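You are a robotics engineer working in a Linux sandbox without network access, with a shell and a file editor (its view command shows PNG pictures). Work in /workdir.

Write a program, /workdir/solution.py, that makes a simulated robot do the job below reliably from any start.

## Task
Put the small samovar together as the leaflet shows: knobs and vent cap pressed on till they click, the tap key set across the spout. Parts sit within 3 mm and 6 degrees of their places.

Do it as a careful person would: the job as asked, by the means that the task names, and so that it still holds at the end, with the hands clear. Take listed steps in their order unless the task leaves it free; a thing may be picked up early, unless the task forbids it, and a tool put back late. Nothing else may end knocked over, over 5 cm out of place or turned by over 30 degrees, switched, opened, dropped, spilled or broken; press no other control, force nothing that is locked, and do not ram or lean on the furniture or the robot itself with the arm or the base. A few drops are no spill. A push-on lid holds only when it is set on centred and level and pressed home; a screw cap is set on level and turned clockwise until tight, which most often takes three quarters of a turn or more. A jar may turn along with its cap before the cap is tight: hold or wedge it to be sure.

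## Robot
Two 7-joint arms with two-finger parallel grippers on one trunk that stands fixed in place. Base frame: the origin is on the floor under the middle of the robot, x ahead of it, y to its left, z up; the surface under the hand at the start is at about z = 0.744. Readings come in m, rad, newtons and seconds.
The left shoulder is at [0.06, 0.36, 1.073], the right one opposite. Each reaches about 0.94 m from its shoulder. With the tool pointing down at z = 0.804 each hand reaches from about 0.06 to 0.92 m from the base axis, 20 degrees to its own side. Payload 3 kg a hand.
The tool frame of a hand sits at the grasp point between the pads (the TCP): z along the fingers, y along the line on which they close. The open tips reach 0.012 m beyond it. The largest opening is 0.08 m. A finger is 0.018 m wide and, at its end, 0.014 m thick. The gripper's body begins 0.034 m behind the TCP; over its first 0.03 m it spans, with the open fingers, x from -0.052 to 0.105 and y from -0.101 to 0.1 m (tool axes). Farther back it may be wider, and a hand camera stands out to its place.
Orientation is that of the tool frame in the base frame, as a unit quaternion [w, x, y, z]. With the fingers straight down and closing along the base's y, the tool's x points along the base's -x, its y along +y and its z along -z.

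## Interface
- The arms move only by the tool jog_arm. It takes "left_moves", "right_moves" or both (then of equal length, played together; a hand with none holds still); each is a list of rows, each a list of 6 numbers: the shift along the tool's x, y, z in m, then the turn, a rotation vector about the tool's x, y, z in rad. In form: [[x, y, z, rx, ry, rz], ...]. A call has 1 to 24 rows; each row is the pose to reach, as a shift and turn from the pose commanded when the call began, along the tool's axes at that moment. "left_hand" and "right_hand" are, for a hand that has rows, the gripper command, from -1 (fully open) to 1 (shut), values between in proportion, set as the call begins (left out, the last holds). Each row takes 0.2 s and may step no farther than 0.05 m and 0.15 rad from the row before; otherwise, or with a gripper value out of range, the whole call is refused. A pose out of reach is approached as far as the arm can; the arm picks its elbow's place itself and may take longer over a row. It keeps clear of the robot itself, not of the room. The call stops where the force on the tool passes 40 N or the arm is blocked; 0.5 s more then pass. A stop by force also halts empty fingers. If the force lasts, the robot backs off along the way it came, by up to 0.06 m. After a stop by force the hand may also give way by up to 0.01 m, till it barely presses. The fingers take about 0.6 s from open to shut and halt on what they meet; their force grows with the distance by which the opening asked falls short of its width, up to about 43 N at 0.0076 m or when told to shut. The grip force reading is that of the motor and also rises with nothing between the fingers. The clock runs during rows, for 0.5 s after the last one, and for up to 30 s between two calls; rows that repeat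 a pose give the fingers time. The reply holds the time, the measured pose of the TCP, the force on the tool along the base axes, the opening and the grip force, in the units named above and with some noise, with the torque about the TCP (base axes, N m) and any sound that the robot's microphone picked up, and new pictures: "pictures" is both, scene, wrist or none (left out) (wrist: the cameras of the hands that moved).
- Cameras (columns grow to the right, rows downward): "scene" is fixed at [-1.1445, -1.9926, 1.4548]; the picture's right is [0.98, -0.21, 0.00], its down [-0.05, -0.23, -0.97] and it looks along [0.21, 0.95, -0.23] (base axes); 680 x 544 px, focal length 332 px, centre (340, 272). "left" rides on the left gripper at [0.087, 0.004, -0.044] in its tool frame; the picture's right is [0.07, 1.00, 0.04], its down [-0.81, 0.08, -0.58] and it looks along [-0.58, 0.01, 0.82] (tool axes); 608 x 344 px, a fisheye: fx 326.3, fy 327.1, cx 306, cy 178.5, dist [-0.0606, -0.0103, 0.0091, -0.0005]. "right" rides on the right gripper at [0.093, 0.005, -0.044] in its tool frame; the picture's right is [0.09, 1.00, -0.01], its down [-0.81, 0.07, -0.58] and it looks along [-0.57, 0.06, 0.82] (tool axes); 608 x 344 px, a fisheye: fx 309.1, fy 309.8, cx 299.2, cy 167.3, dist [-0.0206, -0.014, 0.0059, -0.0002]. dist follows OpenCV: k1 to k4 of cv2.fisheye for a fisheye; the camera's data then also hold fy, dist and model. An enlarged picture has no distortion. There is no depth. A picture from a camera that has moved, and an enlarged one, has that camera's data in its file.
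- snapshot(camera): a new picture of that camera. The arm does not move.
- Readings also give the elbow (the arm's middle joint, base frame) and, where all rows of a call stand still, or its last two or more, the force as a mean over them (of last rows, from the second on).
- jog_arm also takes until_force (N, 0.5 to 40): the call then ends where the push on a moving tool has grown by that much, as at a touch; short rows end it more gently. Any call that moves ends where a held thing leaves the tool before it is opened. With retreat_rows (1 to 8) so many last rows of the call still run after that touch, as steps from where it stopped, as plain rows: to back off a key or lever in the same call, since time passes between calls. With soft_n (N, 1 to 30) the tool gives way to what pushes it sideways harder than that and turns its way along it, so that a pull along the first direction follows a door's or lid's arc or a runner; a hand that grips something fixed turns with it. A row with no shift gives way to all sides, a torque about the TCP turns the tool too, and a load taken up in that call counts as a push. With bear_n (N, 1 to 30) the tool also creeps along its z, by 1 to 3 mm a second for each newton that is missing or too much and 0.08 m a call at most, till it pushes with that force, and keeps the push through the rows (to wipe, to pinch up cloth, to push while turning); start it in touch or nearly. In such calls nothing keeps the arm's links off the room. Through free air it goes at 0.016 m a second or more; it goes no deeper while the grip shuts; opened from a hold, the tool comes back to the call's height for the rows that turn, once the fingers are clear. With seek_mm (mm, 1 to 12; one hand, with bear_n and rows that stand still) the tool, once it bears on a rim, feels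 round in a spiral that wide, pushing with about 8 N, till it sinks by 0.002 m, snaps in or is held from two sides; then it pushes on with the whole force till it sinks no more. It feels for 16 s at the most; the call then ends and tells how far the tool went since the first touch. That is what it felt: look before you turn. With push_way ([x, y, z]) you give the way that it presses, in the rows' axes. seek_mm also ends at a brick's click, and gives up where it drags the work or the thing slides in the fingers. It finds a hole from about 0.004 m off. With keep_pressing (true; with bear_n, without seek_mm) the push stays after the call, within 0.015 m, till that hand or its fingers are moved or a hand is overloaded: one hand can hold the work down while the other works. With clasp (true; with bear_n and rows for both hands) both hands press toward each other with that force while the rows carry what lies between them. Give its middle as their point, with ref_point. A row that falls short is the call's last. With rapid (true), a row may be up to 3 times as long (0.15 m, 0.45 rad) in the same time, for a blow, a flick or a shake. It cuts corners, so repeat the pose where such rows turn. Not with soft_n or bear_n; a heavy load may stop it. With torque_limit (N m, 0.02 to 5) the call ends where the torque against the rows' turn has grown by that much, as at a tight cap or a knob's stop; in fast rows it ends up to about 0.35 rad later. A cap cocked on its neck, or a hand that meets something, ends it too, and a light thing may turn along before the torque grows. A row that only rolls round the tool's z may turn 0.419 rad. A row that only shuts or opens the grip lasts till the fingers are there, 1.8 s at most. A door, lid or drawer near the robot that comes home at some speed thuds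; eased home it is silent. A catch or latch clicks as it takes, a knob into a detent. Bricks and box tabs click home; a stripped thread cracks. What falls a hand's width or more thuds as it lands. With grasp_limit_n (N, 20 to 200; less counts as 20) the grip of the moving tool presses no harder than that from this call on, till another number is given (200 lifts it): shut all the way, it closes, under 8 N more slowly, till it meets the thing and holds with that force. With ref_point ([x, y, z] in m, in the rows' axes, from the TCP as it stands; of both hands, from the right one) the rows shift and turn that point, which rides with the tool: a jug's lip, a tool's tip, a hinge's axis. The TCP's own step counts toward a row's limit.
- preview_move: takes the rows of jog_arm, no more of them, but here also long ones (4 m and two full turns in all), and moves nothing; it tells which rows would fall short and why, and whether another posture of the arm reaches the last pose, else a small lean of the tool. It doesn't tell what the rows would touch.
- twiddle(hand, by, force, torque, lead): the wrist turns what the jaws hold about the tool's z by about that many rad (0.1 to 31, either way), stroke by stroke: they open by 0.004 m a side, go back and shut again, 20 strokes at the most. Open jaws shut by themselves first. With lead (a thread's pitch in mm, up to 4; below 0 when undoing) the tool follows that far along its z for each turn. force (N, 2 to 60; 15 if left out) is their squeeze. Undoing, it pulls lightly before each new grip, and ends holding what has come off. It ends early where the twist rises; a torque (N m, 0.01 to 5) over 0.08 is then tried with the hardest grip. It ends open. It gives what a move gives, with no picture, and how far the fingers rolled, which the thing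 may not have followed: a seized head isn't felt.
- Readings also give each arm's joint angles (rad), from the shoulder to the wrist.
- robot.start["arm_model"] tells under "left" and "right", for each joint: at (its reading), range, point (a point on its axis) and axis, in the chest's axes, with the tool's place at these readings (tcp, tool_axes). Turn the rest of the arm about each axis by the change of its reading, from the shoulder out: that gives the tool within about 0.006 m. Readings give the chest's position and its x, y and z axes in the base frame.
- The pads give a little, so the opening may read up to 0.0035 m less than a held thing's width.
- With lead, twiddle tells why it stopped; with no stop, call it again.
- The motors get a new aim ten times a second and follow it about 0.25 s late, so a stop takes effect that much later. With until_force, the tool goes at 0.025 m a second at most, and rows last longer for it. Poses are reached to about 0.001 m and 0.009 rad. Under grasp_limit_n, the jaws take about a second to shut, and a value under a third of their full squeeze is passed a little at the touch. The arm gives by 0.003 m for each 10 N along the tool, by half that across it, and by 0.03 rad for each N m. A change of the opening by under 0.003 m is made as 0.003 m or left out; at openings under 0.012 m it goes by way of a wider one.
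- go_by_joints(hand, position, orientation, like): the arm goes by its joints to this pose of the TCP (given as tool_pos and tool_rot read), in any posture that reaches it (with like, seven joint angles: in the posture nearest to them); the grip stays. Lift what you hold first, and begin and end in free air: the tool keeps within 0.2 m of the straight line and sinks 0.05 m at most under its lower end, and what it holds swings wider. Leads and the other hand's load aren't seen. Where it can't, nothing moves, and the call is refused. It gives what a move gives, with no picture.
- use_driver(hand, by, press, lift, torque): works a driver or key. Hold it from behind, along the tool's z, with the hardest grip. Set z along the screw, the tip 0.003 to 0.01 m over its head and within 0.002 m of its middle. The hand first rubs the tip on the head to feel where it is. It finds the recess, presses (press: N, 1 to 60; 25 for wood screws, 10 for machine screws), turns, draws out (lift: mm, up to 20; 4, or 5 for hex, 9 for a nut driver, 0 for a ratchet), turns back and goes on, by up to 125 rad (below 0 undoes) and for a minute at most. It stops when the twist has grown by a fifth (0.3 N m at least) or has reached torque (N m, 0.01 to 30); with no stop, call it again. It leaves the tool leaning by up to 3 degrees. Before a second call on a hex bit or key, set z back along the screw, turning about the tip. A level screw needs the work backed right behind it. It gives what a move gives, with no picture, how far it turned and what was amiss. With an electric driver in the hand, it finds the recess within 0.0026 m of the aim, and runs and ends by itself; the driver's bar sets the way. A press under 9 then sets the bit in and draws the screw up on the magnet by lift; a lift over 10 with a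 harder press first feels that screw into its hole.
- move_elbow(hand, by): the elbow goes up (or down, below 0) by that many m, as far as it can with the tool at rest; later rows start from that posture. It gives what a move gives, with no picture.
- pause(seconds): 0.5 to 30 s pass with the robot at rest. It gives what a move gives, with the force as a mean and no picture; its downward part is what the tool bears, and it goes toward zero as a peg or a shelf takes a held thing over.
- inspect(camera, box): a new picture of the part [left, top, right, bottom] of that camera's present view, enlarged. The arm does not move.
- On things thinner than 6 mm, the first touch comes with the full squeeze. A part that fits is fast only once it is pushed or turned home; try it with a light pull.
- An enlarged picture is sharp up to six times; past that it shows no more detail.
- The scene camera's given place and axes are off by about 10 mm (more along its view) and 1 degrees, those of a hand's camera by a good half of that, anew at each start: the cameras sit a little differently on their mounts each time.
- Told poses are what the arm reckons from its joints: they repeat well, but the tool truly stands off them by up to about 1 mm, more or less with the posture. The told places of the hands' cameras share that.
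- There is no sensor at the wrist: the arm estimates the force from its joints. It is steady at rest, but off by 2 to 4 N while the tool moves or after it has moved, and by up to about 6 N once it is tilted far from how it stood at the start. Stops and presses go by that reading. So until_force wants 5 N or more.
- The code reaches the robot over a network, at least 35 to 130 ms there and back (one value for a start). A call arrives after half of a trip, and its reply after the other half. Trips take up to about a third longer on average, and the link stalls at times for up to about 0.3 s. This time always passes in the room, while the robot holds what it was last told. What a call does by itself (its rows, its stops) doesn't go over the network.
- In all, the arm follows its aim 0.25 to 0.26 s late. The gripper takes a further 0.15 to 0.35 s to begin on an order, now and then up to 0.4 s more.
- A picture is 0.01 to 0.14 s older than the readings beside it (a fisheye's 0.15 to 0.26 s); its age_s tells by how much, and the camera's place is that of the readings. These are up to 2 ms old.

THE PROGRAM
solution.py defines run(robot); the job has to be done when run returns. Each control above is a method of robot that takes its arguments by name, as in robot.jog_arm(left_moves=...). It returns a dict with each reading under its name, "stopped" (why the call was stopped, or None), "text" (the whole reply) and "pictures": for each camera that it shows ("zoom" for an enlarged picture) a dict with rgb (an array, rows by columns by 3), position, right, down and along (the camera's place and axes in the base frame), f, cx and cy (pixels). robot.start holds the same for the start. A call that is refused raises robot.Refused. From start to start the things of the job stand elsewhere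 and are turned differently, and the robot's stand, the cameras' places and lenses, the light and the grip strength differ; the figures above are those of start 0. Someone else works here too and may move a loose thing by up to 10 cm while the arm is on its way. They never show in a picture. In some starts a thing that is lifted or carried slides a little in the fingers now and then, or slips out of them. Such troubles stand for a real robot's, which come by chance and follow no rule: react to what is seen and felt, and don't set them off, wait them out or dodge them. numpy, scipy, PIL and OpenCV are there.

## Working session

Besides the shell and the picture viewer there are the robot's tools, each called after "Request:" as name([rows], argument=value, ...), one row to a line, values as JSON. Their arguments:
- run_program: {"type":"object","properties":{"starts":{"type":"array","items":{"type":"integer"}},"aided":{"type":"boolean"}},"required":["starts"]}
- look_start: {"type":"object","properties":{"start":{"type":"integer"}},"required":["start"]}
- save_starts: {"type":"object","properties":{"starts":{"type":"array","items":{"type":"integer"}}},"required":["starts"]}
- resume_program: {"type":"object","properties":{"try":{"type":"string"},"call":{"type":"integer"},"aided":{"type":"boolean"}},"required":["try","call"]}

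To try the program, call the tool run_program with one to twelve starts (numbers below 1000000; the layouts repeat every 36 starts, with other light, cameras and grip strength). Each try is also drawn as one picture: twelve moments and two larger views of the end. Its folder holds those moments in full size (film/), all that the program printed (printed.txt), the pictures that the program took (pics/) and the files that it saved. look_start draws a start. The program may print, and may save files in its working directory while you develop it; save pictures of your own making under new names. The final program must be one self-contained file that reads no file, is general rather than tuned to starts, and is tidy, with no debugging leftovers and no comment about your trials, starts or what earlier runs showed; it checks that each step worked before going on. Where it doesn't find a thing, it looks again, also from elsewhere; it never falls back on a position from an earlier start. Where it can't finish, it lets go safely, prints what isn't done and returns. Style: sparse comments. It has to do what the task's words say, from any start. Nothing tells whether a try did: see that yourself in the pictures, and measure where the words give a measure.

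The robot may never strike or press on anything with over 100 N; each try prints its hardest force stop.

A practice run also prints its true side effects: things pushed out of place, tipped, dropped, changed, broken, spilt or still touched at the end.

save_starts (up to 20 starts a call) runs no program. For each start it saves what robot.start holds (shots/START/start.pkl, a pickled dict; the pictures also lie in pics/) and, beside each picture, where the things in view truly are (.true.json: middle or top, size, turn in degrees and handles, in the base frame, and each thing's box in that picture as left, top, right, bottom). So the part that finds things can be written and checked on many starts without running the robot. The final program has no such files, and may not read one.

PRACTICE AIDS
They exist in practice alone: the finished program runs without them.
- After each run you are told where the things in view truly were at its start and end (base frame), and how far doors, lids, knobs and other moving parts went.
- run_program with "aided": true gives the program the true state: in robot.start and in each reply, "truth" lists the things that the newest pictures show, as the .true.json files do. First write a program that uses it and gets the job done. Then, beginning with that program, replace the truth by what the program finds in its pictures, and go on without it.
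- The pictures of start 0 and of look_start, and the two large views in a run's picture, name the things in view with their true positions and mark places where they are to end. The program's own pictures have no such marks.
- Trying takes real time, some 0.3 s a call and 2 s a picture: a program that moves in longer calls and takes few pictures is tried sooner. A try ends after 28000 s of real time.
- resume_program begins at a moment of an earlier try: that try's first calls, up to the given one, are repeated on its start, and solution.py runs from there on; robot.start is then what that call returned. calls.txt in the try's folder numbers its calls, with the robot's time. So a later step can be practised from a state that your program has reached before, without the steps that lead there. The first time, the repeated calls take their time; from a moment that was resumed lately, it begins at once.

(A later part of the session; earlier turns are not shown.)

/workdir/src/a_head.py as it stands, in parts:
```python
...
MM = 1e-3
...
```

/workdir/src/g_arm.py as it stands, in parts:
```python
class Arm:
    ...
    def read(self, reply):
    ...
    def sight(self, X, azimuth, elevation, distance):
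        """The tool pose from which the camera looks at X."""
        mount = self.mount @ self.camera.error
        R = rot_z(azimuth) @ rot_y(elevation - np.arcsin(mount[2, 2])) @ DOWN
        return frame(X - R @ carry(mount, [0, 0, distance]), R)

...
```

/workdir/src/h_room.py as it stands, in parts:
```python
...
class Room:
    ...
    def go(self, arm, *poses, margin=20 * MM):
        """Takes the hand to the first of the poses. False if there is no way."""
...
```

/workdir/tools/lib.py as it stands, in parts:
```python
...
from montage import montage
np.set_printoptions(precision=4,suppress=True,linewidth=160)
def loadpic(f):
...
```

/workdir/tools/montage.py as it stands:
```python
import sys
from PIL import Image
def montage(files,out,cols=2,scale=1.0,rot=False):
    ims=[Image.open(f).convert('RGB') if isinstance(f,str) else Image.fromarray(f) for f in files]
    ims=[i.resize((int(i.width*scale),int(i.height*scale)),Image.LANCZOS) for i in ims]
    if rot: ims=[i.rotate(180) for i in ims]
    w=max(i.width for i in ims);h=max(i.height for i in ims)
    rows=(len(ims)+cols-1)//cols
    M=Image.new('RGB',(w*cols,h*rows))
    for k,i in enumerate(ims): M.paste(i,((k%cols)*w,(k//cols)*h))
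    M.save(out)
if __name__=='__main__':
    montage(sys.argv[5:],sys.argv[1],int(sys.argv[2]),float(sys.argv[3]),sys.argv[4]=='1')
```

```bash
cd /workdir && cat src/f_kin.py src/g_arm.py
```

```text
# ---------------------------------------------------------------- arms

class Chain:
    """An arm's kinematics, for many postures at once."""

    def __init__(self, model, chest):
        self.points = carry(chest, model["point"])
        self.axes = unit(np.array(model["axis"])) @ chest[:3, :3].T
        self.tool = chest @ frame(model["tcp"], rot(rotvec(np.array(model["tool_axes"]).T)))
        self.zero = np.array(model["at"])
        self.low, self.high = np.array(model["range"]).T
        self.shoulder = self.points[0]
        self.side = np.sign(self.shoulder[1])
        self.skews = [np.cross(np.eye(3), axis) for axis in self.axes]

    def forward(self, q):
        """Tool poses, and the joints' points and axes."""
        R, p = np.tile(np.eye(3), (len(q), 1, 1)), np.zeros((len(q), 3))
        P, A = np.empty((2, len(q), 7, 3))
        for j, K in enumerate(self.skews):
            P[:, j], A[:, j] = R @ self.points[j] + p, R @ self.axes[j]
            t = (q[:, j] - self.zero[j])[:, None, None]
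            R = R @ (np.eye(3) + np.sin(t) * K + (1 - np.cos(t)) * (K @ K))
            p = P[:, j] - R @ self.points[j]
        T = np.tile(np.eye(4), (len(q), 1, 1))
        T[:, :3, :3], T[:, :3, 3] = R, p
        return T @ self.tool, P, A

    def follow(self, q, paths):
        """The joint angles along each path of poses, and how much room they keep (rad)."""
        q = np.array(np.broadcast_to(q, (len(paths), 7)))
        track, room = [], []
        for goal in paths.swapaxes(0, 1):
            before = q
            for _ in range(3):
                T, P, A = self.forward(q)
                E = goal[:, :3, :3] @ T[:, :3, :3].swapaxes(1, 2)
                twist = (E - E.swapaxes(1, 2))[:, [2, 0, 1], [1, 2, 0]] / 2
                miss = np.c_[goal[:, :3, 3] - T[:, :3, 3], twist]
                J = np.concatenate([np.cross(A, T[:, None, :3, 3] - P), A], 2)
                step = J @ np.linalg.solve(J.swapaxes(1, 2) @ J + 1e-5 * np.eye(6), miss[..., None])
                q = q + np.clip(step[..., 0], -0.4, 0.4)
            limits = np.minimum(q - self.low, self.high - q).min(1)
            lost = (norm(miss) > 0.004) | (np.abs(q - before).max(1) > 0.7)
            room.append(np.where(lost, -1, np.minimum(limits, q[:, 3] - STRAIGHT_ELBOW)))
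            track.append(q)
        return np.stack(track, 1), np.stack(room, 1)

    def swung(self, q, by):
        """The posture with the same tool pose and the elbow swung round the line to the wrist."""
        T = self.forward(q[None])[0]
        for _ in range(8):
            _, P, A = (x[0] for x in self.forward(q[None]))
            free = np.linalg.svd(np.c_[np.cross(A, T[0, :3, 3] - P), A].T)[2][-1]
            round_line = np.cross(unit(P[5] - P[0]), P[3] - P[0])
            rate = free[:3] @ np.cross(A[:3], P[3] - P[:3]) @ round_line / (round_line @ round_line)
            q = self.follow(q + free * np.clip(by / 8 / rate, -0.4, 0.4), T[None])[0][0, 0]
        return q

    def spheres(self, q):
        """Centres and radii of spheres that cover the links."""
        T, P, A = self.forward(q)
        wrist, elbow, bulge = P[:, 5], P[:, 3], -self.side * A[:, 5]
        back = A[:, 4] * np.sign(((elbow - wrist) * A[:, 4]).sum(1))[:, None]
        balls = [(T[:, :3, 3] - d * T[:, :3, 2], 0.047) for d in (0.135, 0.16, 0.19, 0.22, 0.245)]
        balls += [(wrist + d * bulge, 0.057) for d in (-0.01, 0.025, 0.055, 0.08)]
        balls += [((wrist + balls[3][0]) / 2, 0.05)]
        balls += [(wrist + d * back + 0.08 * bulge, 0.038) for d in (0.06, 0.1, 0.14)]
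        balls += [(wrist + 0.18 * back + 0.04 * bulge, 0.055)]
        balls += [(wrist + d * back, 0.062) for d in (0.22, 0.27, 0.32)]
        balls += [(elbow + d * A[:, 3], 0.07) for d in (-0.05, 0.05)]
        balls += [(elbow + t * (P[:, 0] - elbow), 0.1) for t in (0.4, 0.7, 1)]
        return np.stack([c for c, _ in balls], 1), np.array([r for _, r in balls])

    def stance(self, T):
        """Poses as position, lean and a heading that doesn't wrap within the wrist's range."""
        z = T[..., :3, 2]
        lean = unit(np.cross(-UP, z)) * np.arccos(np.clip(-z[..., 2:], -1, 1))
        x = Rotation.from_rotvec(-lean).apply(-T[..., :3, 0])
        middle = heading((T[..., :3, 3] - 0.2 * z - self.shoulder).T) - self.side * np.pi / 4
        turn = middle + wrap(heading(x.T) - middle)
        return np.concatenate([T[..., :3, 3], lean, turn[..., None]], -1)

    def paths(self, start, goals, height, draw_in=0.0):
        """Paths that rise to a height, cross over and come down, drawn in toward the shoulder."""
        b = self.stance(goals)
        a = np.broadcast_to(self.stance(start), b.shape)
        tops = []
        for end in (a, b):
            top = end.copy()
            top[:, 2] = np.maximum(top[:, 2], height)
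            inward = unit(self.shoulder[:2] - top[:, :2])
            top[:, :2] += inward * draw_in * (top[:, 2:3] - end[:, 2:3])
            tops.append(top)
        s = np.concatenate([np.linspace(a, tops[0], 8, endpoint=False, axis=1),
                            np.linspace(tops[0], tops[1], 22, endpoint=False, axis=1),
                            np.linspace(tops[1], b, 9, axis=1)], 1)
        flat = s.reshape(-1, 7)
        T = np.tile(np.eye(4), (len(flat), 1, 1))
        turned = Rotation.from_rotvec(flat[:, 3:6]) * Rotation.from_rotvec(flat[:, 6:] * UP)
        T[:, :3, :3], T[:, :3, 3] = turned.as_matrix() @ DOWN, flat[:, :3]
        return T.reshape(len(b), -1, 4, 4)


def hand_boxes(opening):
    """Boxes that cover the hand, margins included, as (centre, half size) in the tool frame."""
    y = opening / MM / 2
    fingers = [(-9.5, 9.5, y, y + 15, -7, 10.5), (-7.5, 7.5, y, y + 15, -7, 12.5),
               (-11, 11, y + 4, y + 22, -20, -6), (-12, 12, y + 10, y + 28, -34, -18)]
    boxes = fingers + [(a, b, -d, -c, e, f) for a, b, c, d, e, f in fingers] + [
        (-20, 20, -106, 106, -60, -32.5), (-25, 25, -107, 107, -140, -45),
        (-36, 36, -95, 95, -140, -75), (-55, -25, -20, 20, -90, -44),
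        (68, 112, -20, 20, -90, -42), (25, 75, -10, 10, -105, -66)]
    boxes = np.array(boxes).reshape(-1, 3, 2) * MM
    return boxes.mean(2), (boxes[..., 1] - boxes[..., 0]) / 2


def hand_corners(opening):
    centre, half = hand_boxes(opening)
    signs = np.array([(a, b, c) for a in (-1, 1) for b in (-1, 1) for c in (-1, 1)])
    return centre[:, None] + half[:, None] * signs


class Fingers:
    """The fingers, as something that hides a held part from the camera."""

    def __init__(self, opening):
        self.centre, self.half = (boxes[:8] for boxes in hand_boxes(opening))

    def hides(self, X, eye):
        ray = (eye - X)[:, None] + 1e-12
        a, b = ((self.centre + s * self.half - X[:, None]) / ray for s in (-1, 1))
        return (np.maximum(a, b).min(2) > np.minimum(a, b).max(2).clip(0)).any(1)


class Arm:
    """One arm with its gripper and camera."""

    def __init__(self, robot, name):
        self.robot, self.name = robot, name
        start = robot.start
        chest = frame(start["chest position"], np.array(start["chest axes"]).T)
        self.chain = Chain(start["arm_model"][name], chest)
        self.side = self.chain.side
        self.home = frame([0.33, 0.56 * self.side, 1.12], DOWN)
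        self.read(start)
        self.goal = frame(self.pose[:3, 3], self.chain.tool[:3, :3])
        self.opening = self.width
        self.camera = Camera()
        self.lens = View(start["pictures"][name], self.camera)
        self.mount = inv(self.goal) @ self.lens.told
        q = self.q * [0, 1, 0, 1, 0, 1, 1]
        q[0] = self.bearing(self.home[:3, 3]) * self.chain.axes[0, 2]
        path = self.chain.paths(self.chain.forward(q[None])[0][0], self.home[None], 0)
        self.posture = self.chain.follow(q, path)[0][0, -1]
        self.load, self.hold = None, None

    def read(self, reply):
        w, x, y, z = reply[f"{self.name}_tool_rot"]
        self.pose = frame(reply[f"{self.name}_tool_pos"], Rotation.from_quat([x, y, z, w]).as_matrix())
        self.q = np.array(reply[f"{self.name}_joint angles"])
        self.width = reply[f"{self.name}_grip_width"]
        self.force = np.array(reply[f"{self.name}_force"])
        self.text = reply["text"]
        self.still = False

    def run(self, poses, step=45 * MM, **options):
        """Goes through the poses. Gives the reason if it was stopped."""
        rows = []
        for A, B in zip([self.goal] + list(poses), poses):
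            shift, turn = apart(A, B)
            n = int(max(shift / step, turn / 0.14)) + 1
            rows += [between(A, B, (k + 1) / n) for k in range(n)]
        for k in range(0, len(rows), 22):
            steps = [inv(self.goal) @ T for T in rows[k:k + 22]]
            options[f"{self.name}_moves"] = [np.r_[T[:3, 3], rotvec(T[:3, :3])].tolist() for T in steps]
            reply = self.robot.jog_arm(**options)
            self.read(reply)
            self.goal = rows[k:k + 22][-1]
            shift, turn = apart(self.goal, self.pose)
            if reply["stopped"] or shift > 1.5 * MM or turn > DEG:
                self.goal = frame(self.pose[:3, 3], (self.pose if turn > DEG else self.goal)[:3, :3])
            if reply["stopped"]:
                return reply["stopped"]
        return None

    def reach(self, T, within=1.2 * MM):
        """Takes out what error a move to T has left."""
        for _ in range(3):
            if within < apart(self.pose, T)[0] < 20 * MM:
                self.run([frame(self.goal[:3, 3] + T[:3, 3] - self.pose[:3, 3], T[:3, :3])])
        shift, turn = apart(self.pose, T)
        return shift < 3 * MM and turn < 2 * DEG

    def take_posture(self, T, q):
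        x, y, z, w = Rotation.from_matrix(T[:3, :3]).as_quat().tolist()
        try:
            reply = self.robot.go_by_joints(hand=self.name, position=T[:3, 3].tolist(),
                                            orientation=[w, x, y, z], like=q.tolist())
        except self.robot.Refused as refusal:
            return str(refusal)
        self.read(reply)
        self.goal = self.pose if reply["stopped"] else T
        return reply["stopped"]

    def room_at(self, poses):
        """How far from their limits the joints would be at each pose (rad)."""
        room = self.chain.follow(self.posture, self.chain.paths(self.home, poses, 0)[:, 8:31])[1]
        return np.where(room.min(1) > -1, room[:, -1], -1)

    def grip(self, opening, **options):
        self.opening = float(np.clip(opening, 0, WIDEST))
        self.run([self.goal] * 2, **{f"{self.name}_hand": 1 - 2 * self.opening / WIDEST}, **options)

    def rest(self):
        if not self.still:
            self.read(self.robot.pause(seconds=0.5))
            self.still = True

    def view_from(self, T):
        """The camera's geometry with the tool at T."""
        view = copy.copy(self.lens)
        view.told = T @ self.mount
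        return view

    def snapshot(self):
        self.rest()
        return View(self.robot.snapshot(camera=self.name)["pictures"][self.name], self.camera)

    def zoom(self, X, radius):
        """An enlarged picture of the ball round X."""
        self.rest()
        view = self.view_from(self.pose)
        side = int(np.clip(2 * radius / view.pixel_size(X), 56, view.size.min()))
        corner = np.clip(view.project(X) - side / 2, 0, view.size - side).astype(int).tolist()
        reply = self.robot.inspect(camera=self.name, box=corner + [c + side for c in corner])
        return View(reply["pictures"]["zoom"], self.camera)

    def sight(self, X, azimuth, elevation, distance):
        """The tool pose from which the camera looks at X."""
        mount = self.mount @ self.camera.error
        R = rot_z(azimuth) @ rot_y(elevation - np.arcsin(mount[2, 2])) @ DOWN
        return frame(X - R @ carry(mount, [0, 0, distance]), R)

    def bearing(self, X):
        return heading(X - self.chain.shoulder)
```

```bash
cd /workdir && cat src/h_room.py
```

```text
# ---------------------------------------------------------------- the room

Route = namedtuple("Route", "path swing end")
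SWINGS = (0, 0.5, -0.5, 1.0, -1.0)


class Thing:
    """A part and where it is."""

    def __init__(self, name, shape, T, score=1.0):
        self.name, self.shape, self.T, self.score = name, shape, T, score
        self.seated = False

    @property
    def middle(self):
        return carry(self.T, self.shape.middle)

    @property
    def cloud(self):
        return carry(self.T, self.shape.cloud)

    @property
    def opening(self):
        return self.size("width") + 10 * MM

    def size(self, what):
        return getattr(PARTS[self.name], what) * MM * self.shape.scale


class Obstacles:
    """Points that the hand, its load and the arm must keep off."""

    def __init__(self, points, table):
        self.points, self.table, self.tree = points, table, cKDTree(points)

    def gap(self, X, limit):
        near = self.tree.query(X, distance_upper_bound=limit)[0]
        return np.minimum(np.minimum(near, limit), X[..., 2] - self.table)

    def hand_gap(self, T, opening, limit=20 * MM):
        centre, half = hand_boxes(opening)
        local = carry(inv(T), self.points)
        near = (local > (centre - half).min(0) - limit) & (local < (centre + half).max(0) + limit)
        gap = norm(np.maximum(np.abs(local[near.all(1), None] - centre) - half, 0)).min(initial=limit)
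        return min(gap, 4 * (carry(T, hand_corners(opening))[..., 2].min() - self.table))

    def passable(self, path, opening, load, margin):
        """Whether a path keeps the margin, or nearly as much as its ends do."""
        def gap(T):
            gaps = [self.hand_gap(T, opening, margin)]
            return min(gaps + ([] if load is None else [self.gap(carry(T, load), margin).min()]))

        ends = [(T, gap(T)) for T in (path[0], path[-1])]
        for T in path[1:-1]:
            needed = min(g + 0.1 * apart(T, end)[0] for end, g in ends)
            if gap(T) < 0.7 * min(needed, margin) - MM:
                return False
        return True

    def in_sight(self, X, eye, radius):
        """Whether the line from the eye to the ball round X is free."""
        steps = np.arange(radius + 12 * MM, norm(eye - X), 4 * MM)[:, None]
        return self.tree.query(X + steps * unit(eye - X))[0].min(initial=1) > 10 * MM


def leaflet_points(cells, blocked):
    """The leaflet is a sheet that leans back from the straight front of a large blocked region."""
    far = cells[:, 0, 0] > 0.66
    x, y = cells[far, 0, 0][blocked[far].argmax(0)], cells[0, :, 1]
    inner = (x > 0.68) & (x < 1.0)
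    if inner.sum() < 10:
        return np.zeros((0, 3))
    x, y = x[inner], y[inner]
    lines = [(slope, a - slope * b) for slope in np.arange(-0.6, 0.6, 0.02) for a, b in zip(x[::4], y[::4])]
    line = max(lines, key=lambda line: (np.abs(np.polyval(line, y) - x) < 6 * MM).sum())
    y = y[np.abs(np.polyval(line, y) - x) < 20 * MM]
    y = np.arange(y.min() - CELL, y.max() + 3 * CELL, 2 * CELL)
    foot = np.c_[np.polyval(line, y), y, 0 * y + cells[0, 0, 2]]
    back = 0.52 * unit(np.array([1, -line[0], 0]))
    levels = np.arange(0, 0.29, 0.01)
    return np.concatenate([foot + z * (UP + back) for z in levels]
                          + [foot[[0, -1]] + z * UP + d * back for z in levels for d in np.arange(z, 0.36, 0.02)])


def thinned(path):
    kept = [path[0]]
    for T, after in zip(path[1:], path[2:]):
        shift, turn = apart(kept[-1], after)
        bent = angle(T[:3, 3] - kept[-1][:3, 3], after[:3, 3] - T[:3, 3]) > 0.3
        if shift > 44 * MM or turn > 0.135 or (bent and apart(kept[-1], T)[0] > MM):
            kept.append(T)
    return kept[1:] + [path[-1]]


def stroke(*poses):
    return np.array([poses[0]] + [between(A, B, k / 5) for A, B in zip(poses, poses[1:]) for k in range(1, 6)])


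class Room:
    """What stands on the table, how to look at it and how to get the arms round it."""

    def __init__(self, robot):
        self.arms = [Arm(robot, name) for name in ("left", "right")]
        self.table = TABLE_GUESS
        self.kit, self.body, self.things = None, None, []
        self.clutter = grid(*TABLE_AREA, 0.02, TABLE_GUESS + 0.28).reshape(-1, 3)
        self.spots = np.zeros((0, 3))

    def obstacles(self, without=None):
        points = [self.clutter] + [thing.cloud for thing in self.things if thing is not without]
        if self.body:
            points.append(carry(self.body.T, self.kit["trim"].cloud))
        return Obstacles(np.concatenate(points), self.table)

    def rise(self, thing, T):
        """How far a thing at T has to go up to be free."""
        return thing.size("travel") + HOVER if T[2, 3] > self.table + 0.068 else 40 * MM

    def links_clear(self, arm, track, obstacles):
        centres, radii = arm.chain.spheres(track)
        other = self.arms[arm is self.arms[0]]
        theirs, sizes = other.chain.spheres(other.posture[None])
        return ((obstacles.gap(centres, 0.12) > radii + 8 * MM).all()
                and (norm(centres[:, :, None] - theirs[0]) > radii[:, None] + sizes + 0.03).all()
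                and centres[:, :9, 0].min() > 0.16 and centres[..., 0].max() < 0.97)

    def route(self, arm, start, q, poses, opening, obstacles, load=None, margin=20 * MM, swings=(0,)):
        """A free way to the first of the poses, from which the arm can go straight on through the others."""
        top = max(start[2, 3], poses[0][2, 3])
        high = max(top + 0.02, self.table + 0.3)
        ways = [(0, 0), (top, 0), (top + 0.05, 0), (top, 0.6), (high, 0), (high, 0.6), (high + 0.07, 0),
                (high + 0.07, 0.5), (high + 0.07, -0.5), (high + 0.07, 1.2)]
        paths = np.concatenate([arm.chain.paths(start, poses[0][None], *way) for way in ways])
        onward = np.tile(stroke(*poses), (len(ways), 1, 1, 1))
        out, back = paths[:, :-8], np.concatenate([paths[:, -9:], onward], 1)
        tracks, room = arm.chain.follow(q, out)
        good = (room.min(1) > np.clip(room[:, 0] - 0.01, -0.3, 0.05))
        for swing in swings:
            if not good.any():
                break
            chosen = np.flatnonzero(good)
            turned = np.array([arm.chain.swung(q, swing) if swing else q for q in tracks[chosen, -1]])
            for k, like, track, room in zip(chosen, turned, *arm.chain.follow(turned, back[chosen])):
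                if room.min() > 0.05 and self.links_clear(arm, track, obstacles):
                    good[k] = (self.links_clear(arm, tracks[k], obstacles)
                               and obstacles.passable(paths[k], opening, load, margin))
                    if good[k]:
                        return Route(paths[k], like if swing else None, track[-1])
        return None

    def go(self, arm, *poses, margin=20 * MM):
        """Takes the hand to the first of the poses. False if there is no way."""
        shift, turn = apart(arm.goal, poses[0])
        if shift < 3 * MM and turn < DEG and len(poses) == 1:
            return True
        load = arm.load and carry(arm.hold, arm.load.shape.cloud)
        route = self.route(arm, arm.goal, arm.q, poses, arm.width, self.obstacles(arm.load), load, margin,
                           SWINGS if len(poses) > 1 else (0,))
        if route is None:
            return False
        if route.swing is None:
            stop = arm.run(thinned(route.path))
        else:
            stop = (arm.run(thinned(route.path[:-8])) or arm.take_posture(arm.goal, route.swing)
                    or arm.run(thinned(route.path[-9:])))
        if stop or not arm.reach(poses[0]):
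            raise Lost(f"the {arm.name} arm did not get there: {stop or 'it fell short'}")
        return True

    def park(self, arm):
        if not self.go(arm, arm.home):
            top = max(arm.goal[2, 3], self.table + 0.36)
            arm.run([shifted(arm.goal, (top - arm.goal[2, 3]) * UP)], until_force=15)
            self.go(arm, arm.home)
        if np.abs(arm.q - arm.posture).max() > 0.4 or apart(arm.pose, arm.home)[0] > 0.02:
            arm.take_posture(arm.home, arm.posture)

    def make_way(self, arm):
        self.park(self.arms[arm is self.arms[0]])

    def nearest_arms(self, X):
        return sorted(self.arms, key=lambda arm: norm(X - arm.chain.shoulder) + 0.3 * norm(X - arm.pose[:3, 3]))

    def overview(self, offset=0.0):
        """Whole pictures of the table from all sides."""
        views = []
        for arm in self.arms:
            self.make_way(arm)
            if arm.opening < WIDEST - MM:
                arm.grip(WIDEST)
            for x, y, turn in ((0.38, 0.25, 0), (0.66, 0.12, -20), (0.68, 0.5, -90)):
                R = rot_z(arm.side * turn * DEG)
                if self.go(arm, frame([x, arm.side * y, 1.15] + arm.side * offset * R[:, 1], R @ DOWN)):
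                    views.append(arm.snapshot())
        return views

    def survey(self, views):
        """Maps what is in the way. Gives the cells that hold something not yet known."""
        cells, heights = relief(views, self.table)
        wide = ndimage.binary_opening(np.pad(heights > 0, 12, constant_values=True), np.ones((11, 11)))
        labels, _ = ndimage.label(wide[12:-12, 12:-12] & ~self.covered(cells))
        blocked = np.isin(labels, labels[(heights > 0.29) & (labels > 0)])
        rest = (heights > 0) & ~ndimage.binary_dilation(blocked, iterations=2) & ~self.covered(cells)
        top = cv2.convexHull(np.argwhere(heights.T == 0).astype(np.int32))
        top = cv2.fillConvexPoly(np.zeros(rest.shape, np.uint8), top, 1)
        rest &= ndimage.binary_erosion(top, iterations=5) & (cells[..., 0] < 0.98)
        self.clutter = np.concatenate([leaflet_points(cells, blocked)] + [
            cells[rest & (heights >= z)] + z * UP for z in np.arange(5, 70, 6) * MM])
        self.spots = cells[ndimage.distance_transform_edt(np.pad(~blocked, 1))[1:-1, 1:-1] * CELL > 0.09]
        return cells, rest

    def covered(self, cells):
        clouds = [thing.cloud for thing in self.things] + [carry(self.body.T, self.kit["trim"].cloud)]
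        points = np.concatenate(clouds)
        low = np.concatenate([cloud[:, 2] < self.table + (0.02 if thing is self.body else 0.07)
                              for thing, cloud in zip(self.things + [self.body], clouds)])
        return cKDTree(points[low, :2]).query(cells[..., :2], distance_upper_bound=0.01)[0] < 8 * MM

    def measure_body(self, offset):
        """Finds the body, and by it the table's height, the parts' size and how the cameras sit."""
        for arm in self.arms:
            arm.camera.error = np.eye(4)
        overview = self.overview(offset)
        self.set_body(*find_body(overview))
        self.survey(overview)
        views = []
        for arm in self.arms[::-1]:
            self.make_way(arm)
            for turn, elevation, distance in ((60, 30, 0.36), (40, 70, 0.25), (-50, 50, 0.24),
                                              (-15, 15, 0.24), (0, 50, 0.42)):
                for ease in (0, 0.25, 0.5, 0.75, 1):
                    azimuth = arm.bearing(self.body.middle) - arm.side * turn * (1 - ease) * DEG
                    pitch = (elevation + ease * (40 - elevation)) * DEG
                    if self.go(arm, arm.sight(self.body.middle, azimuth, pitch, distance + 0.04 * ease), 40 * MM):
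                        views.append(arm.zoom(self.body.middle, 0.14))
                        break
        shape, T = self.body.shape, self.body.T
        sightings = [sighting(shape, T, view) for view in views]
        self.set_body(*calibrate(shape, T, views, (6, 4, 3, 2, 2), sightings))
        supports = [Trace(self.body.shape, self.body.T, view).support() for view in views]
        if len(views) < 7 or np.sort(supports)[1] < 0.45:
            raise Failed("the body could not be measured")
        return overview

    def set_body(self, T, scale):
        self.kit, self.table = make_kit(scale), T[2, 3]
        self.body = Thing("body", self.kit["body"], T)
        self.body.seated = True
        self.things = [self.body]

    def peer(self, X, radius, distance, turns=(0, 40, -40, 80, -80, 120, -120), elevations=(50, 70, 35)):
        """An enlarged picture of the ball round X from where nothing hides it, or None."""
        obstacles = self.obstacles()
        for arm in self.arms:
            view = arm.view_from(arm.pose)
            ray = X - view.eye
            if (angle(ray, view.T[:3, 2]) < 24 * DEG and norm(ray) < 1.4 * distance and angle(ray, -UP) < 55 * DEG
                    and obstacles.in_sight(X, view.eye, radius / 2)):
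                return arm.zoom(X, radius)
        for elevation, arm, turn in itertools.product(elevations, self.nearest_arms(X), turns):
            T = arm.sight(X, arm.bearing(X) - arm.side * turn * DEG, elevation * DEG, distance)
            if obstacles.in_sight(X, arm.view_from(T).eye, radius / 2) and self.can_stand(arm, T, obstacles):
                self.make_way(arm)
                if self.go(arm, T):
                    return arm.zoom(X, radius)
        return None

    def can_stand(self, arm, T, obstacles):
        return obstacles.hand_gap(T, arm.opening) >= 20 * MM and arm.room_at(T[None])[0] > 0.08

    def take_stock(self, overview):
        """Looks closely at whatever the whole pictures show on the table."""
        self.things = [thing for thing in self.things
                       if thing.seated or on_bare(thing.cloud, overview) < 0.04]
        cells, unknown = self.survey(overview)
        closeups = []
        while unknown.any() and sum(thing.score > 0.75 for thing in self.things) <= len(STEPS):
            depth = ndimage.gaussian_filter(ndimage.distance_transform_edt(unknown), 1) * unknown
            spot, size = cells.reshape(-1, 3)[depth.argmax()], depth.max() * CELL
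            if size < 1.5 * MM:
                break
            view = next((view for X, view in closeups if norm(X - spot) < 32 * MM), None)
            if view is None:
                view = self.peer(spot + 20 * MM * UP, 55 * MM + size / 2, 0.3)
                closeups += [(spot, view)] if view else []
            thing = view and self.identify(spot, view, overview)
            if thing:
                self.add(thing)
                unknown &= ~self.covered(cells)
            unknown &= norm(cells - spot) > max(size, 10 * MM) + CELL
        self.survey(overview)

    def add(self, thing):
        self.things.append(thing)
        same = self.named(thing.name)
        if len(same) > STEPS.count(thing.name):
            self.things.remove(min(same, key=lambda other: other.score + other.seated))

    def named(self, name):
        return [thing for thing in self.things if thing.name == name]

    def around(self, X, radius, without=None):
        """The shapes and poses of the things that may hide a place."""
        return [(thing.shape, thing.T) for thing in self.things
                if thing is not without and norm(thing.middle - X) < radius + thing.shape.radius]

    def identify(self, spot, view, overview):
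        """The part that stands or lies at this spot, or None."""
        found = []
        for name, part in PARTS.items():
            shape = self.kit[name]
            if sum(thing.score > 0.75 for thing in self.named(name)) == STEPS.count(name):
                continue
            for tilt in part.rests:
                count = 1 if tilt % 180 == 0 and name not in KEYED else 24
                guesses = [shape.lying(spot, 2 * np.pi * k / count, tilt * DEG) for k in range(count)]
                if min(on_bare(carry(T, shape.cloud[::9]), overview) for T in guesses) > 0.5:
                    continue
                T, support = locate(shape, guesses, [view], 18 * MM, ON_TABLE, others=self.around(spot, 0.03))
                thing = Thing(name, shape, T, support - 2 * on_bare(carry(T, shape.cloud), overview))
                if (thing.score > 0.5 and coloured_like(thing, view)
                        and all(norm(other.middle - thing.middle) > 15 * MM for other in self.things)):
                    found.append(thing)
        return max(found, key=lambda thing: thing.score, default=None)


def coloured_like(thing, view):
    """Whether the pixels within a thing are dark or not, as that part is."""
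    inside = view.silhouette(thing.shape, thing.T) > 0
    if inside.sum() < 50:
        return False
    light = np.median(view.rgb[inside], axis=0) / (np.median(view.rgb[~inside], axis=0) + 1)
    return light.max() < 0.7 if thing.name in ("knob", "basket") else light.max() > 0.4
```

```bash
cd /workdir && cat src/i_plan.py
```

```text
# ---------------------------------------------------------------- planning

Plan = namedtuple("Plan", "arm grip goal cost")
APPROACH = 50 * MM
HOVER = 12 * MM


def spun(a):
    return frame(R=rot_z(a))


def backed(T, distance=APPROACH):
    return shifted(T, -distance * T[:3, 2])


def standing(T):
    return abs(T[2, 2]) > np.cos(25 * DEG)


def grips(thing, goal, table):
    """Tool poses in the part's frame that close across its axis, at all the leans worth trying."""
    upright = min(thing.T[2, 2], goal[2, 2]) > 0.9
    leans = np.arange(-30, 31, 10) if upright else np.r_[-135:-34:10, 35:136:10]
    tips = hand_corners(0)[:2].reshape(-1, 3)
    for flip, lean in itertools.product((0,) if upright else (0, np.pi), leans):
        R = rot_z(flip) @ rot_y(-lean * DEG) @ DOWN
        G = backed(frame(thing.size("grip") * UP, R), 3 * MM)
        G = shifted(G, max(0, thing.size("floor") - carry(G, tips)[:, 2].min()) * UP)
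        for T in (thing.T, goal):
            G = shifted(G, max(0, table + 1.3 * MM - carry(T @ G, tips)[:, 2].min()) * T[2, :3])
        if (thing.T @ G)[2, 2] < -0.6 and (goal @ G)[2, 2] < 0.1:
            yield G


def spins(thing, T):
    if not standing(T):
        return np.zeros(1)
    return np.arange(0, 360, 180 if thing.name == "key" else 15) * DEG


def reach_cost(arm, poses):
    room = arm.room_at(poses)
    twist = arm.chain.stance(poses)[:, 6] - heading((poses[:, :3, 3] - arm.chain.shoulder).T)
    return np.where(room > 0.07, (np.maximum(0.4 - room, 0) / 0.2) ** 2 + 0.2 * twist ** 2, np.inf)


def pose_costs(room, poses, thing, obstacles, rise):
    """What each arm makes of each tool pose."""
    flat = poses.reshape(-1, 4, 4)
    costs = np.array([np.maximum(reach_cost(arm, flat), reach_cost(arm, frame(rise * UP) @ flat))
                      for arm in room.arms])
    for k in np.flatnonzero(np.isfinite(costs).any(0)):
        gap = obstacles.hand_gap(flat[k], thing.opening)
        if gap < 1.5 * MM:
            costs[:, k] = np.inf
        else:
            sideways = obstacles.hand_gap(shifted(flat[k], 6 * MM * UP), thing.opening)
            costs[:, k] += max(0, 4 - gap / MM) ** 2 / 4 + max(0, 14 - sideways / MM) ** 2 / 30
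    return costs.reshape(2, *poses.shape[:2])


def plan_move(room, thing, goal, limit=np.inf):
    """The best way to take a thing to a goal pose in one go, or None."""
    holds = np.array(list(grips(thing, goal, room.table)))
    if not len(holds):
        return None
    obstacles = room.obstacles(thing)
    first, last = (np.array([spun(a) for a in spins(thing, T)]) for T in (thing.T, goal))
    picks, places = thing.T @ first @ holds[:, None], goal @ last @ holds[:, None]
    cost = (pose_costs(room, picks, thing, obstacles, 0.03)[..., None]
            + pose_costs(room, places, thing, obstacles, thing.size("travel"))[:, :, None])
    for poses in (picks, places):
        cost += (np.arccos(np.clip(-poses[:, 0, 2, 2], -1, 1)) / (45 * DEG))[:, None, None] ** 2
    if thing.name == "lid":
        between_pins = np.abs(np.sin(2 * spins(thing, goal))) > 0.8
        cost[:, :, ~np.diag(between_pins)] = np.inf
    best = None
    for _ in range(14):
        a, h, i, j = np.unravel_index(cost.argmin(), cost.shape)
        if not cost[a, h, i, j] < (best.cost if best else limit):
            break
        plan = Plan(room.arms[a], first[i] @ holds[h], goal @ last[j] @ inv(first[i]), cost[a, h, i, j])
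        picking, placing = rehearse(room, thing, plan, obstacles)
        if plan.cost + picking + placing < (best.cost if best else limit):
            best = plan._replace(cost=plan.cost + picking + placing)
        cost[a, h, i, j] = np.inf
        cost[a, h, i] += picking
        cost[a, :, i] += 0.3 * bool(picking)
        cost[a, :, :, j] += 0.6 * bool(placing)
    return best


def pick_poses(room, thing, plan):
    pick = thing.T @ plan.grip
    return backed(pick), pick, shifted(pick, room.rise(thing, thing.T) * UP)


def place_poses(room, thing, goal, grip):
    place = goal @ grip
    return shifted(place, room.rise(thing, goal) * UP), place, backed(place)


def rehearse(room, thing, plan, obstacles):
    """The added costs of getting to the thing and of carrying it on."""
    arm = plan.arm
    picking, placing = pick_poses(room, thing, plan), place_poses(room, thing, plan.goal, plan.grip)

    def roomy(poses):
        return all(obstacles.hand_gap(T, thing.opening) > 1.4 * MM for T in stroke(*poses))

    there = roomy(picking) and room.route(arm, arm.home, arm.posture, picking, thing.opening, obstacles,
                                          swings=SWINGS)
    if not there:
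        return np.inf, 0
    load = carry(inv(plan.grip), thing.shape.cloud)
    on = roomy(placing) and room.route(arm, picking[-1], there.end, placing, thing.size("width"), obstacles,
                                       load, swings=SWINGS)
    return 1.5 * (there.swing is not None), 1.5 * (on.swing is not None) if on else np.inf
```

```bash
cd /workdir && cat src/j_job.py tools/x_debug.py tools/build.py
```

```text
# ---------------------------------------------------------------- the job

class Job(Room):
    """Takes the parts one by one to their seats."""

    def assemble(self):
        for arm in self.arms:
            self.park(arm)
        self.take_stock(self.measure_body(0.0))
        for name in STEPS:
            for attempt in range(6):
                try:
                    self.fit(name)
                    break
                except Failed as trouble:
                    print(f"{name}: {trouble}")
                    self.recover(isinstance(trouble, Lost), attempt)
            else:
                raise Failed(f"the {name} could not be fitted")

    def recover(self, lost, attempt):
        for arm in self.arms:
            if arm.load:
                raise Failed("still holding")
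        if lost:
            self.take_stock(self.overview(0.04 * (attempt % 3 - 1)))

    def seats(self, name):
        """The free seats for a part."""
        host, places = SEATS[name]
        host = self.named(host)[0]
        poses = [host.T @ frame(np.array(p) * MM * host.shape.scale) for p in places]
        taken = [thing.T for thing in self.named(name) if thing.seated]
        return [T for T in poses if all(apart(T, other)[0] > 0.02 for other in taken)]

    def fit(self, name):
        for _ in range(4):
            loose = [thing for thing in self.named(name) if not thing.seated]
            if not loose:
                raise Lost("it is not to be seen")
            plans = [(plan_move(self, thing, seat), thing) for thing in loose for seat in self.seats(name)]
            plan, thing = min(plans, key=lambda p: p[0].cost if p[0] else np.inf)
            detour = None
            if plan is None or plan.cost > 9:
                detour = self.plan_detour(thing, plan.cost - 2 if plan else np.inf)
            if detour:
                self.pick(thing, detour)
                self.set_down(detour.arm, detour.goal)
            elif plan:
                self.pick(thing, plan)
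                return self.insert(plan.arm, plan.goal)
            else:
                break
        raise Failed("no way was found to bring it to its seat")

    def plan_detour(self, thing, limit):
        """A move to a free spot from which the thing is easier to fit."""
        free = self.obstacles(thing).points
        clear = cKDTree(free[:, :2]).query(self.spots[:, :2])[0]
        merit = 3 * np.minimum(clear - thing.shape.radius, 0.09) - norm((self.spots[:, :2] - (0.5, 0)) * (1, 0.4))
        merit[clear < thing.shape.radius + 0.015] = -np.inf
        seats = self.seats(thing.name)
        tilt = angle(thing.T[:3, 2], UP)
        for _ in range(6):
            if not np.isfinite(merit.max()):
                break
            spot = self.spots[merit.argmax()]
            merit[norm(self.spots - spot) < 0.1] = -np.inf
            if tilt < 25 * DEG:
                goals = [frame(spot, seats[0][:3, :3])]
            else:
                rest = tilt if tilt < 160 * DEG else sorted(PARTS[thing.name].rests)[1] * DEG
                goals = [thing.shape.lying(spot, yaw * DEG, rest) for yaw in (180, 135, 225, 90, 270)]
            for goal in goals:
                now, thing.T = thing.T, goal
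                onward = any(plan_move(self, thing, seat, limit) for seat in seats)
                thing.T = now
                plan = onward and plan_move(self, thing, goal)
                if plan:
                    return plan
        return None

    def look_again(self, arm, thing, radius, doubt, level=True, focus=None, span=None):
        """A thing's pose and support in a new picture."""
        focus = thing.middle if focus is None else focus
        view = arm.zoom(focus, span or thing.shape.radius + radius)
        others = self.around(focus, 0.05, thing) + [(Fingers(arm.width), view.told @ inv(arm.mount))]
        return locate(thing.shape, [thing.T], [view], radius, doubt, level, others=others)

    def pick(self, thing, plan):
        arm = plan.arm
        self.make_way(arm)
        arm.grip(thing.opening)
        if not self.go(arm, *pick_poses(self, thing, plan)):
            self.park(arm)
            if not self.go(arm, *pick_poses(self, thing, plan)):
                raise Failed("the arm found no way to it")
        T, support = self.look_again(arm, thing, 12 * MM, ON_TABLE)
        if support < 0.5:
            self.things.remove(thing)
            raise Lost("it is no longer where it was")
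        (shift, turn), thing.T = apart(thing.T, T), T
        if shift > 4 * MM or turn > 8 * DEG:
            raise Failed("it has shifted")
        target = T @ plan.grip
        stop = arm.run([backed(target, 0.8 * APPROACH)]) or arm.run([target], 10 * MM, until_force=12)
        if stop or not arm.reach(target, 0.8 * MM):
            arm.run([backed(target)])
            raise Lost("the fingers met something on the way down")
        arm.grip(0)
        arm.load, arm.hold = thing, inv(arm.pose) @ T
        self.check_load(arm)
        arm.run([shifted(arm.goal, self.rise(thing, T) * UP)], 15 * MM)
        self.check_load(arm)

    def check_load(self, arm):
        thing = arm.load
        if not -5 * MM < arm.width - thing.size("width") < 2 * MM:
            self.release(arm)
            self.things.remove(thing)
            raise Lost("it is not in the fingers")

    def release(self, arm):
        thing, arm.load = arm.load, None
        thing.T = arm.pose @ arm.hold
        arm.grip(max(thing.opening, arm.width + 8 * MM))
        arm.run([backed(arm.goal)], 15 * MM)

    def look_at_load(self, arm):
        """Measures how the part sits in the fingers."""
        thing = arm.load
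        thing.T = arm.pose @ arm.hold
        view = arm.zoom(thing.middle, thing.shape.radius + 8 * MM)
        tool = view.told @ inv(arm.mount)
        guesses = [tool @ frame(R=rot_y(a * DEG)) @ arm.hold for a in (0, -5, 5, -11, 11, -18, 18)]
        others = [(Fingers(arm.width), tool)]
        T, support = locate(thing.shape, guesses, [view], 6 * MM, (2, 1, 2, 2, 5, 2), False, tool[:3, :3], others)
        if support > 0.4:
            arm.hold = inv(tool) @ T
        thing.T = tool @ arm.hold
        return support

    def carry_over(self, arm, goal):
        try:
            there = self.go(arm, *place_poses(self, arm.load, goal, inv(arm.hold)))
        finally:
            arm.rest()
            self.check_load(arm)
        if not there:
            raise Failed("the arm found no way to carry it")
        arm.load.T = arm.pose @ arm.hold

    def set_down(self, arm, goal):
        self.carry_over(arm, goal)
        thing = arm.load
        self.look_at_load(arm)
        target = goal @ inv(arm.hold)
        arm.run([shifted(target, 8 * MM * UP)], 15 * MM)
        arm.run([target], 2 * MM, until_force=7)
        self.release(arm)
        thing.T = goal

    def look_at_seat(self, arm, goal):
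        """The goal pose anew, from a picture of what the part goes on."""
        thing = arm.load
        host = self.named(SEATS[thing.name][0])[0]
        mouth = goal[:3, 3] + 0.5 * thing.size("travel") * UP
        T, support = self.look_again(arm, host, 4 * MM, (2, 2, 0.2, 0.01, 0.01, 1), focus=mouth, span=0.05)
        if support < 0.3:
            raise Lost(f"the {host.name} is no longer where it was")
        goal, host.T = T @ inv(host.T) @ goal, T
        return goal

    def insert(self, arm, goal):
        thing = arm.load
        travel = thing.size("travel")
        self.carry_over(arm, goal)
        for attempt in range(3):
            goal = self.look_at_seat(arm, goal)
            for _ in range(3):
                self.look_at_load(arm)
                target = goal @ inv(arm.hold)
                hover = shifted(target, (travel + HOVER) * UP)
                shift, turn = apart(arm.pose, hover)
                if shift < 3 * MM and turn < 3 * DEG:
                    break
                arm.run([hover])
            above = shifted(target, (travel + 4 * MM) * UP)
            arm.run([above], 5 * MM)
            arm.reach(above, 0.6 * MM)
            depths = np.r_[2:9:2, 12:travel / MM:5, travel / MM + np.r_[2:11:2]] * MM
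            start = arm.goal
            arm.run([shifted(start, -d * UP) for d in depths], until_force=7)
            self.check_load(arm)
            left = arm.pose[2, 3] - target[2, 3]
            if thing.name in CLICKS and left < travel - 1.5 * MM:
                self.press(arm)
                break
            if left < 1.5 * MM:
                break
            arm.run([hover], 10 * MM)
        else:
            raise Failed("it would not go in")
        self.release(arm)
        thing.T = goal
        thing.T, support = self.look_again(arm, thing, 4 * MM, (2, 2, 2, 2, 2, 3), level=False)
        thing.seated = True

    def press(self, arm):
        along = arm.goal[:3, 2]
        way = -UP - along * along[2]
        arm.run([shifted(arm.goal, 20 * MM * unit(way))], MM, until_force=30)


def run(robot):
    Job(robot).assemble()
import pickle as _pk, time as _tm, traceback as _tb
from PIL import Image as _Im
np.set_printoptions(precision=2,suppress=True,linewidth=200)
_L=open('log.txt','w');_S=dict(n=0,job=None,truth=None,call=0,t=0)
def log(*a): print('[%d %.0fs]'%(_S['call'],_S['t']),*a,file=_L,flush=True)
def _d(A,B):
    return 'd=%s r=%s'%((B[:3,3]-A[:3,3])*1000,np.round(rotvec(B[:3,:3]@A[:3,:3].T)/DEG,1))
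class _R:
    def __init__(s,r): s.r=r;s.start=r.start;s.Refused=r.Refused
    def __getattr__(s,n):
        def f(**k):
            r=getattr(s.r,n)(**k);_S['call']+=1;_S['t']=r.get('time_s',_S['t'])
            extra=[l for l in r['text'].splitlines() if not l.startswith(('left_','right_','time_s','chest','truth'))]
            if n not in('snapshot','inspect') and (extra or 'until_force' in k or 'bear_n' in k or any(x.endswith('_hand') for x in k)):
                h='left' if 'left_moves' in k else 'right'
                log('   ',n,h,{a:(round(b,2) if isinstance(b,float) else b) for a,b in k.items() if 'moves' not in a},r[h+'_tool_pos'],'F',r[h+'_force'],'w',r[h+'_grip_width'],' | '.join(extra)[:260])
            return r
        return f
_loc=locate
def locate(shape,guesses,views,radius,doubt,level=True,axes=np.eye(3),others=(),**k):
    T,s=_loc(shape,guesses,views,radius,doubt,level,axes,others,**k)
    who=_tb.extract_stack()[-2].name
    if who=='look_again':who=_tb.extract_stack()[-3].name
    if who not in('identify','sighting'):
        name=[n for n,x in _S['job'].kit.items() if x is shape][0];v=views[0];_S['n']+=1
        log('  fit%03d'%_S['n'],who,name,'sup %.2f'%s,_d(guesses[0],T))
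        im=v.rgb.copy();t=Trace(shape,T,v,others)
        for q,o in zip(t.uv,t.weight):cv2.circle(im,tuple(np.round(q*16).astype(int)),14,(0,255,0) if o==1 else (0,200,255),-1,cv2.LINE_AA,4)
        _Im.fromarray(im).save('fit%03d.jpg'%_S['n'],quality=90)
    return T,s
_pm=plan_move
def plan_move(room,thing,goal,*a):
    t=_tm.process_time();p=_pm(room,thing,goal,*a)
    log('  plan',thing.name,thing.middle,'->',goal[:3,3],p and '%s cost %.1f lean %.0f/%.0f'%(p.arm.name,p.cost,angle((thing.T@p.grip)[:3,2],-UP)/DEG,angle((p.goal@p.grip)[:3,2],-UP)/DEG),'%.1fs'%(_tm.process_time()-t));return p
def _wrap(cls,n,show=lambda s,r:''):
    f=getattr(cls,n)
    def g(s,*a,**k):
        try:r=f(s,*a,**k)
        except Failed as e: log(n,'FAILED',e);raise
        log(n,[x for x in a if isinstance(x,str)],show(s,r));return r
    setattr(cls,n,g)
def _state(s,name):
    _pk.dump(dict(things=[(t.name,t.T) for t in s.things],seated=[t.seated for t in s.things],scale=s.body.shape.scale,cams={a.name:a.camera.error for a in s.arms},clutter=s.clutter,spots=s.spots),open(name,'wb'))
def _stock(s,r):
    _state(s,'state.pkl' if not _S.get('st') else 'state%d.pkl'%_S['call']);_S['st']=1
    return ' '.join('%s %.2f'%(t.name,t.score) for t in s.things)
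_wrap(Job,'fit');_wrap(Job,'take_stock',_stock);_wrap(Job,'identify',lambda s,r:r and '%s %.2f %s tilt %.0f'%(r.name,r.score,r.middle,angle(r.T[:3,2],UP)/DEG))
_init=Job.__init__
def _i(s,r):_init(s,r);_S['job']=s
Job.__init__=_i
_run=run
def run(robot):
    try:_run(_R(robot))
    except Exception: log(_tb.format_exc());print('CRASH',_tb.format_exc().splitlines()[-1])
    if _S['job'] and _S['job'].body:_state(_S['job'],'end.pkl')
import sys,glob
src=''.join(open(f).read() for f in sorted(glob.glob('/workdir/src/*.py')))
for extra in sys.argv[1:]: src+='\n'+open('/workdir/tools/'+extra).read()
open('/workdir/solution.py','w').write(src.rstrip()+'\n')
compile(src,'solution.py','exec')
print(len(src.splitlines()),'lines')
```

```bash
cd /workdir && python - <<'E'
import re
p='src/h_room.py';s=open(p).read()
s=s.replace("""                    if self.go(arm, arm.sight(self.body.middle, azimuth, pitch, distance + 0.04 * ease), 40 * MM):
""","""                    stand = arm.sight(self.body.middle, azimuth, pitch, distance + 0.04 * ease)
                    if self.go(arm, stand, margin=40 * MM):
""")
open(p,'w').write(s)
p='tools/x_debug.py';s=open(p).read()
s=s.replace("""'chest','truth'))]""","""'chest','truth')) and 'joints allow a turn' not in l]""")
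s=s.replace("precision=2,suppress","precision=4,suppress")
s=s.replace("""((B[:3,3]-A[:3,3])*1000,""","""(np.round((B[:3,3]-A[:3,3])*1000,1),""")
open(p,'w').write(s)
E
python tools/build.py x_debug.py; cat tools/lib.py; ls runs; ls runs/011*
```

```text
1585 lines
import pickle,glob,sys,json,time,os
for _f in sorted(glob.glob('/workdir/src/*.py')): exec(compile(open(_f).read(),_f,'exec'))
from PIL import Image
sys.path.insert(0,'/workdir/tools')
from montage import montage
np.set_printoptions(precision=4,suppress=True,linewidth=160)
def loadpic(f):
    p=json.load(open(f[:-4]+'.json'));p['rgb']=np.array(Image.open(f).convert('RGB'))
    if 'dist' in p:p['dist']=np.array(p['dist'])
    return p
def draw(v,items,k=1,others=()):
    im=cv2.resize(v.rgb,None,fx=k,fy=k,interpolation=cv2.INTER_CUBIC)
    for shape,T in items:
        t=Trace(shape,T,v,others)
        for q,o in zip(t.uv,t.weight):
            cv2.circle(im,tuple(np.round(((q+0.5)*k-0.5)*16).astype(int)),14,(0,255,0) if o==1 else (0,200,255),-1,cv2.LINE_AA,4)
    return im
def truth(s):
    seen={}
    for c in ['scene','left','right']:
        for t in json.load(open(f'/workdir/shots/{s}/pics/000_{c}.true.json'))['things']: seen[(t['name'],tuple(t['centre']))]=t
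    return list(seen.values())
def survey(s,run='008',cams=None):
    cams=cams or dict(left=Camera(),right=Camera())
    return [View(loadpic(f),cams[f[:-4].split('_')[-1]]) for f in sorted(glob.glob(f'/workdir/runs/{run}_start{s}/pics/*t.png')) if '/000_' not in f]
def body_truth(s):
    b=[t for t in truth(s) if t['name']=='samovar body'][0];sc=b['size'][2]/0.2181;h=(b['yaw']-90)*DEG
    return np.array(b['centre'][:2])-0.037*sc*np.array([np.cos(h),np.sin(h)]),h,sc,b['foot_top_z'][0]
class FakeRobot:
    def __init__(s,n): s.start=pickle.load(open(f'/workdir/shots/{n}/start.pkl','rb'))
def loadjob(f,n=0):
    st=pickle.load(open(f,'rb'));j=Job(FakeRobot(n));j.set_body(st['things'][0][1],st['scale'])
    for (name,T),se in list(zip(st['things'],st.get('seated',[0]*20)))[1:]: j.things.append(Thing(name,j.kit[name],T));j.things[-1].seated=se
    j.clutter=st['clutter'];j.spots=st.get('spots',grid((0.41,0.8),(-0.45,0.4),0.004,j.table).reshape(-1,3))
    for a in j.arms:a.camera.error=st['cams'][a.name];a.goal=a.pose=a.home;a.q=a.posture
    return j
002_start0
004_start0
005_start0
006_start0
007_start0
008_start0
008_start1
008_start10
008_start11
008_start2
008_start3
008_start4
008_start5
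008_start6
008_start7
008_start8
008_start9
009_start0
009_start3
009_start6
010_start0
011_start1
calls.txt
end.pkl
film
film.png
log.txt
pics
printed.txt
solution.py
```

Request:
run_program(starts=[1], aided=true)

```text
start 1: the program ran to its end; ended at 471 s after 278 calls; force stops 1, the hardest at 40 N; side effects: sv knob0 is still touched; picture: runs/012_start1/film.png
truly, at the start (base frame, m): trefoil tap key middle [0.633, -0.156, 0.777], turned 146.0 degrees; charcoal basket middle [0.481, 0.071, 0.781], turned -19.0 degrees; samovar lid ring middle [0.636, 0.422, 0.764], turned -124.0 degrees; chimney damper middle [0.493, 0.327, 0.762], turned 98.0 degrees; pierced crown middle [0.755, -0.313, 0.781], turned -123.0 degrees; black lid knob middle [0.747, -0.124, 0.759], turned -164.0 degrees; black lid knob middle [0.514, -0.173, 0.759], turned 102.0 degrees; copper vent cap middle [0.716, 0.262, 0.757], turned 27.0 degrees; samovar body middle [0.72, 0.04, 0.861], turned -55.0 degrees
truly, at the end (base frame, m): trefoil tap key middle [0.652, -0.007, 0.855], turned 125.0 degrees; charcoal basket middle [0.75, 0.062, 0.953], turned -13.0 degrees; samovar lid ring middle [0.636, 0.422, 0.764], turned -124.0 degrees; chimney damper middle [0.493, 0.327, 0.762], turned 98.0 degrees; pierced crown middle [0.755, -0.313, 0.781], turned -123.0 degrees; black lid knob middle [0.778, 0.018, 0.967], turned -86.0 degrees; black lid knob middle [0.547, -0.248, 0.758], turned -149.0 degrees; copper vent cap middle [0.716, 0.262, 0.757], turned 27.0 degrees; samovar body middle [0.72, 0.04, 0.861], turned -55.0 degrees; small samovar leaflet middle [0.931, 0.353, 0.89], turned -83.0 degrees
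knob: it is no longer where it was
knob: the lid is no longer where it was
CRASH <run_path>.Failed: still holding
```

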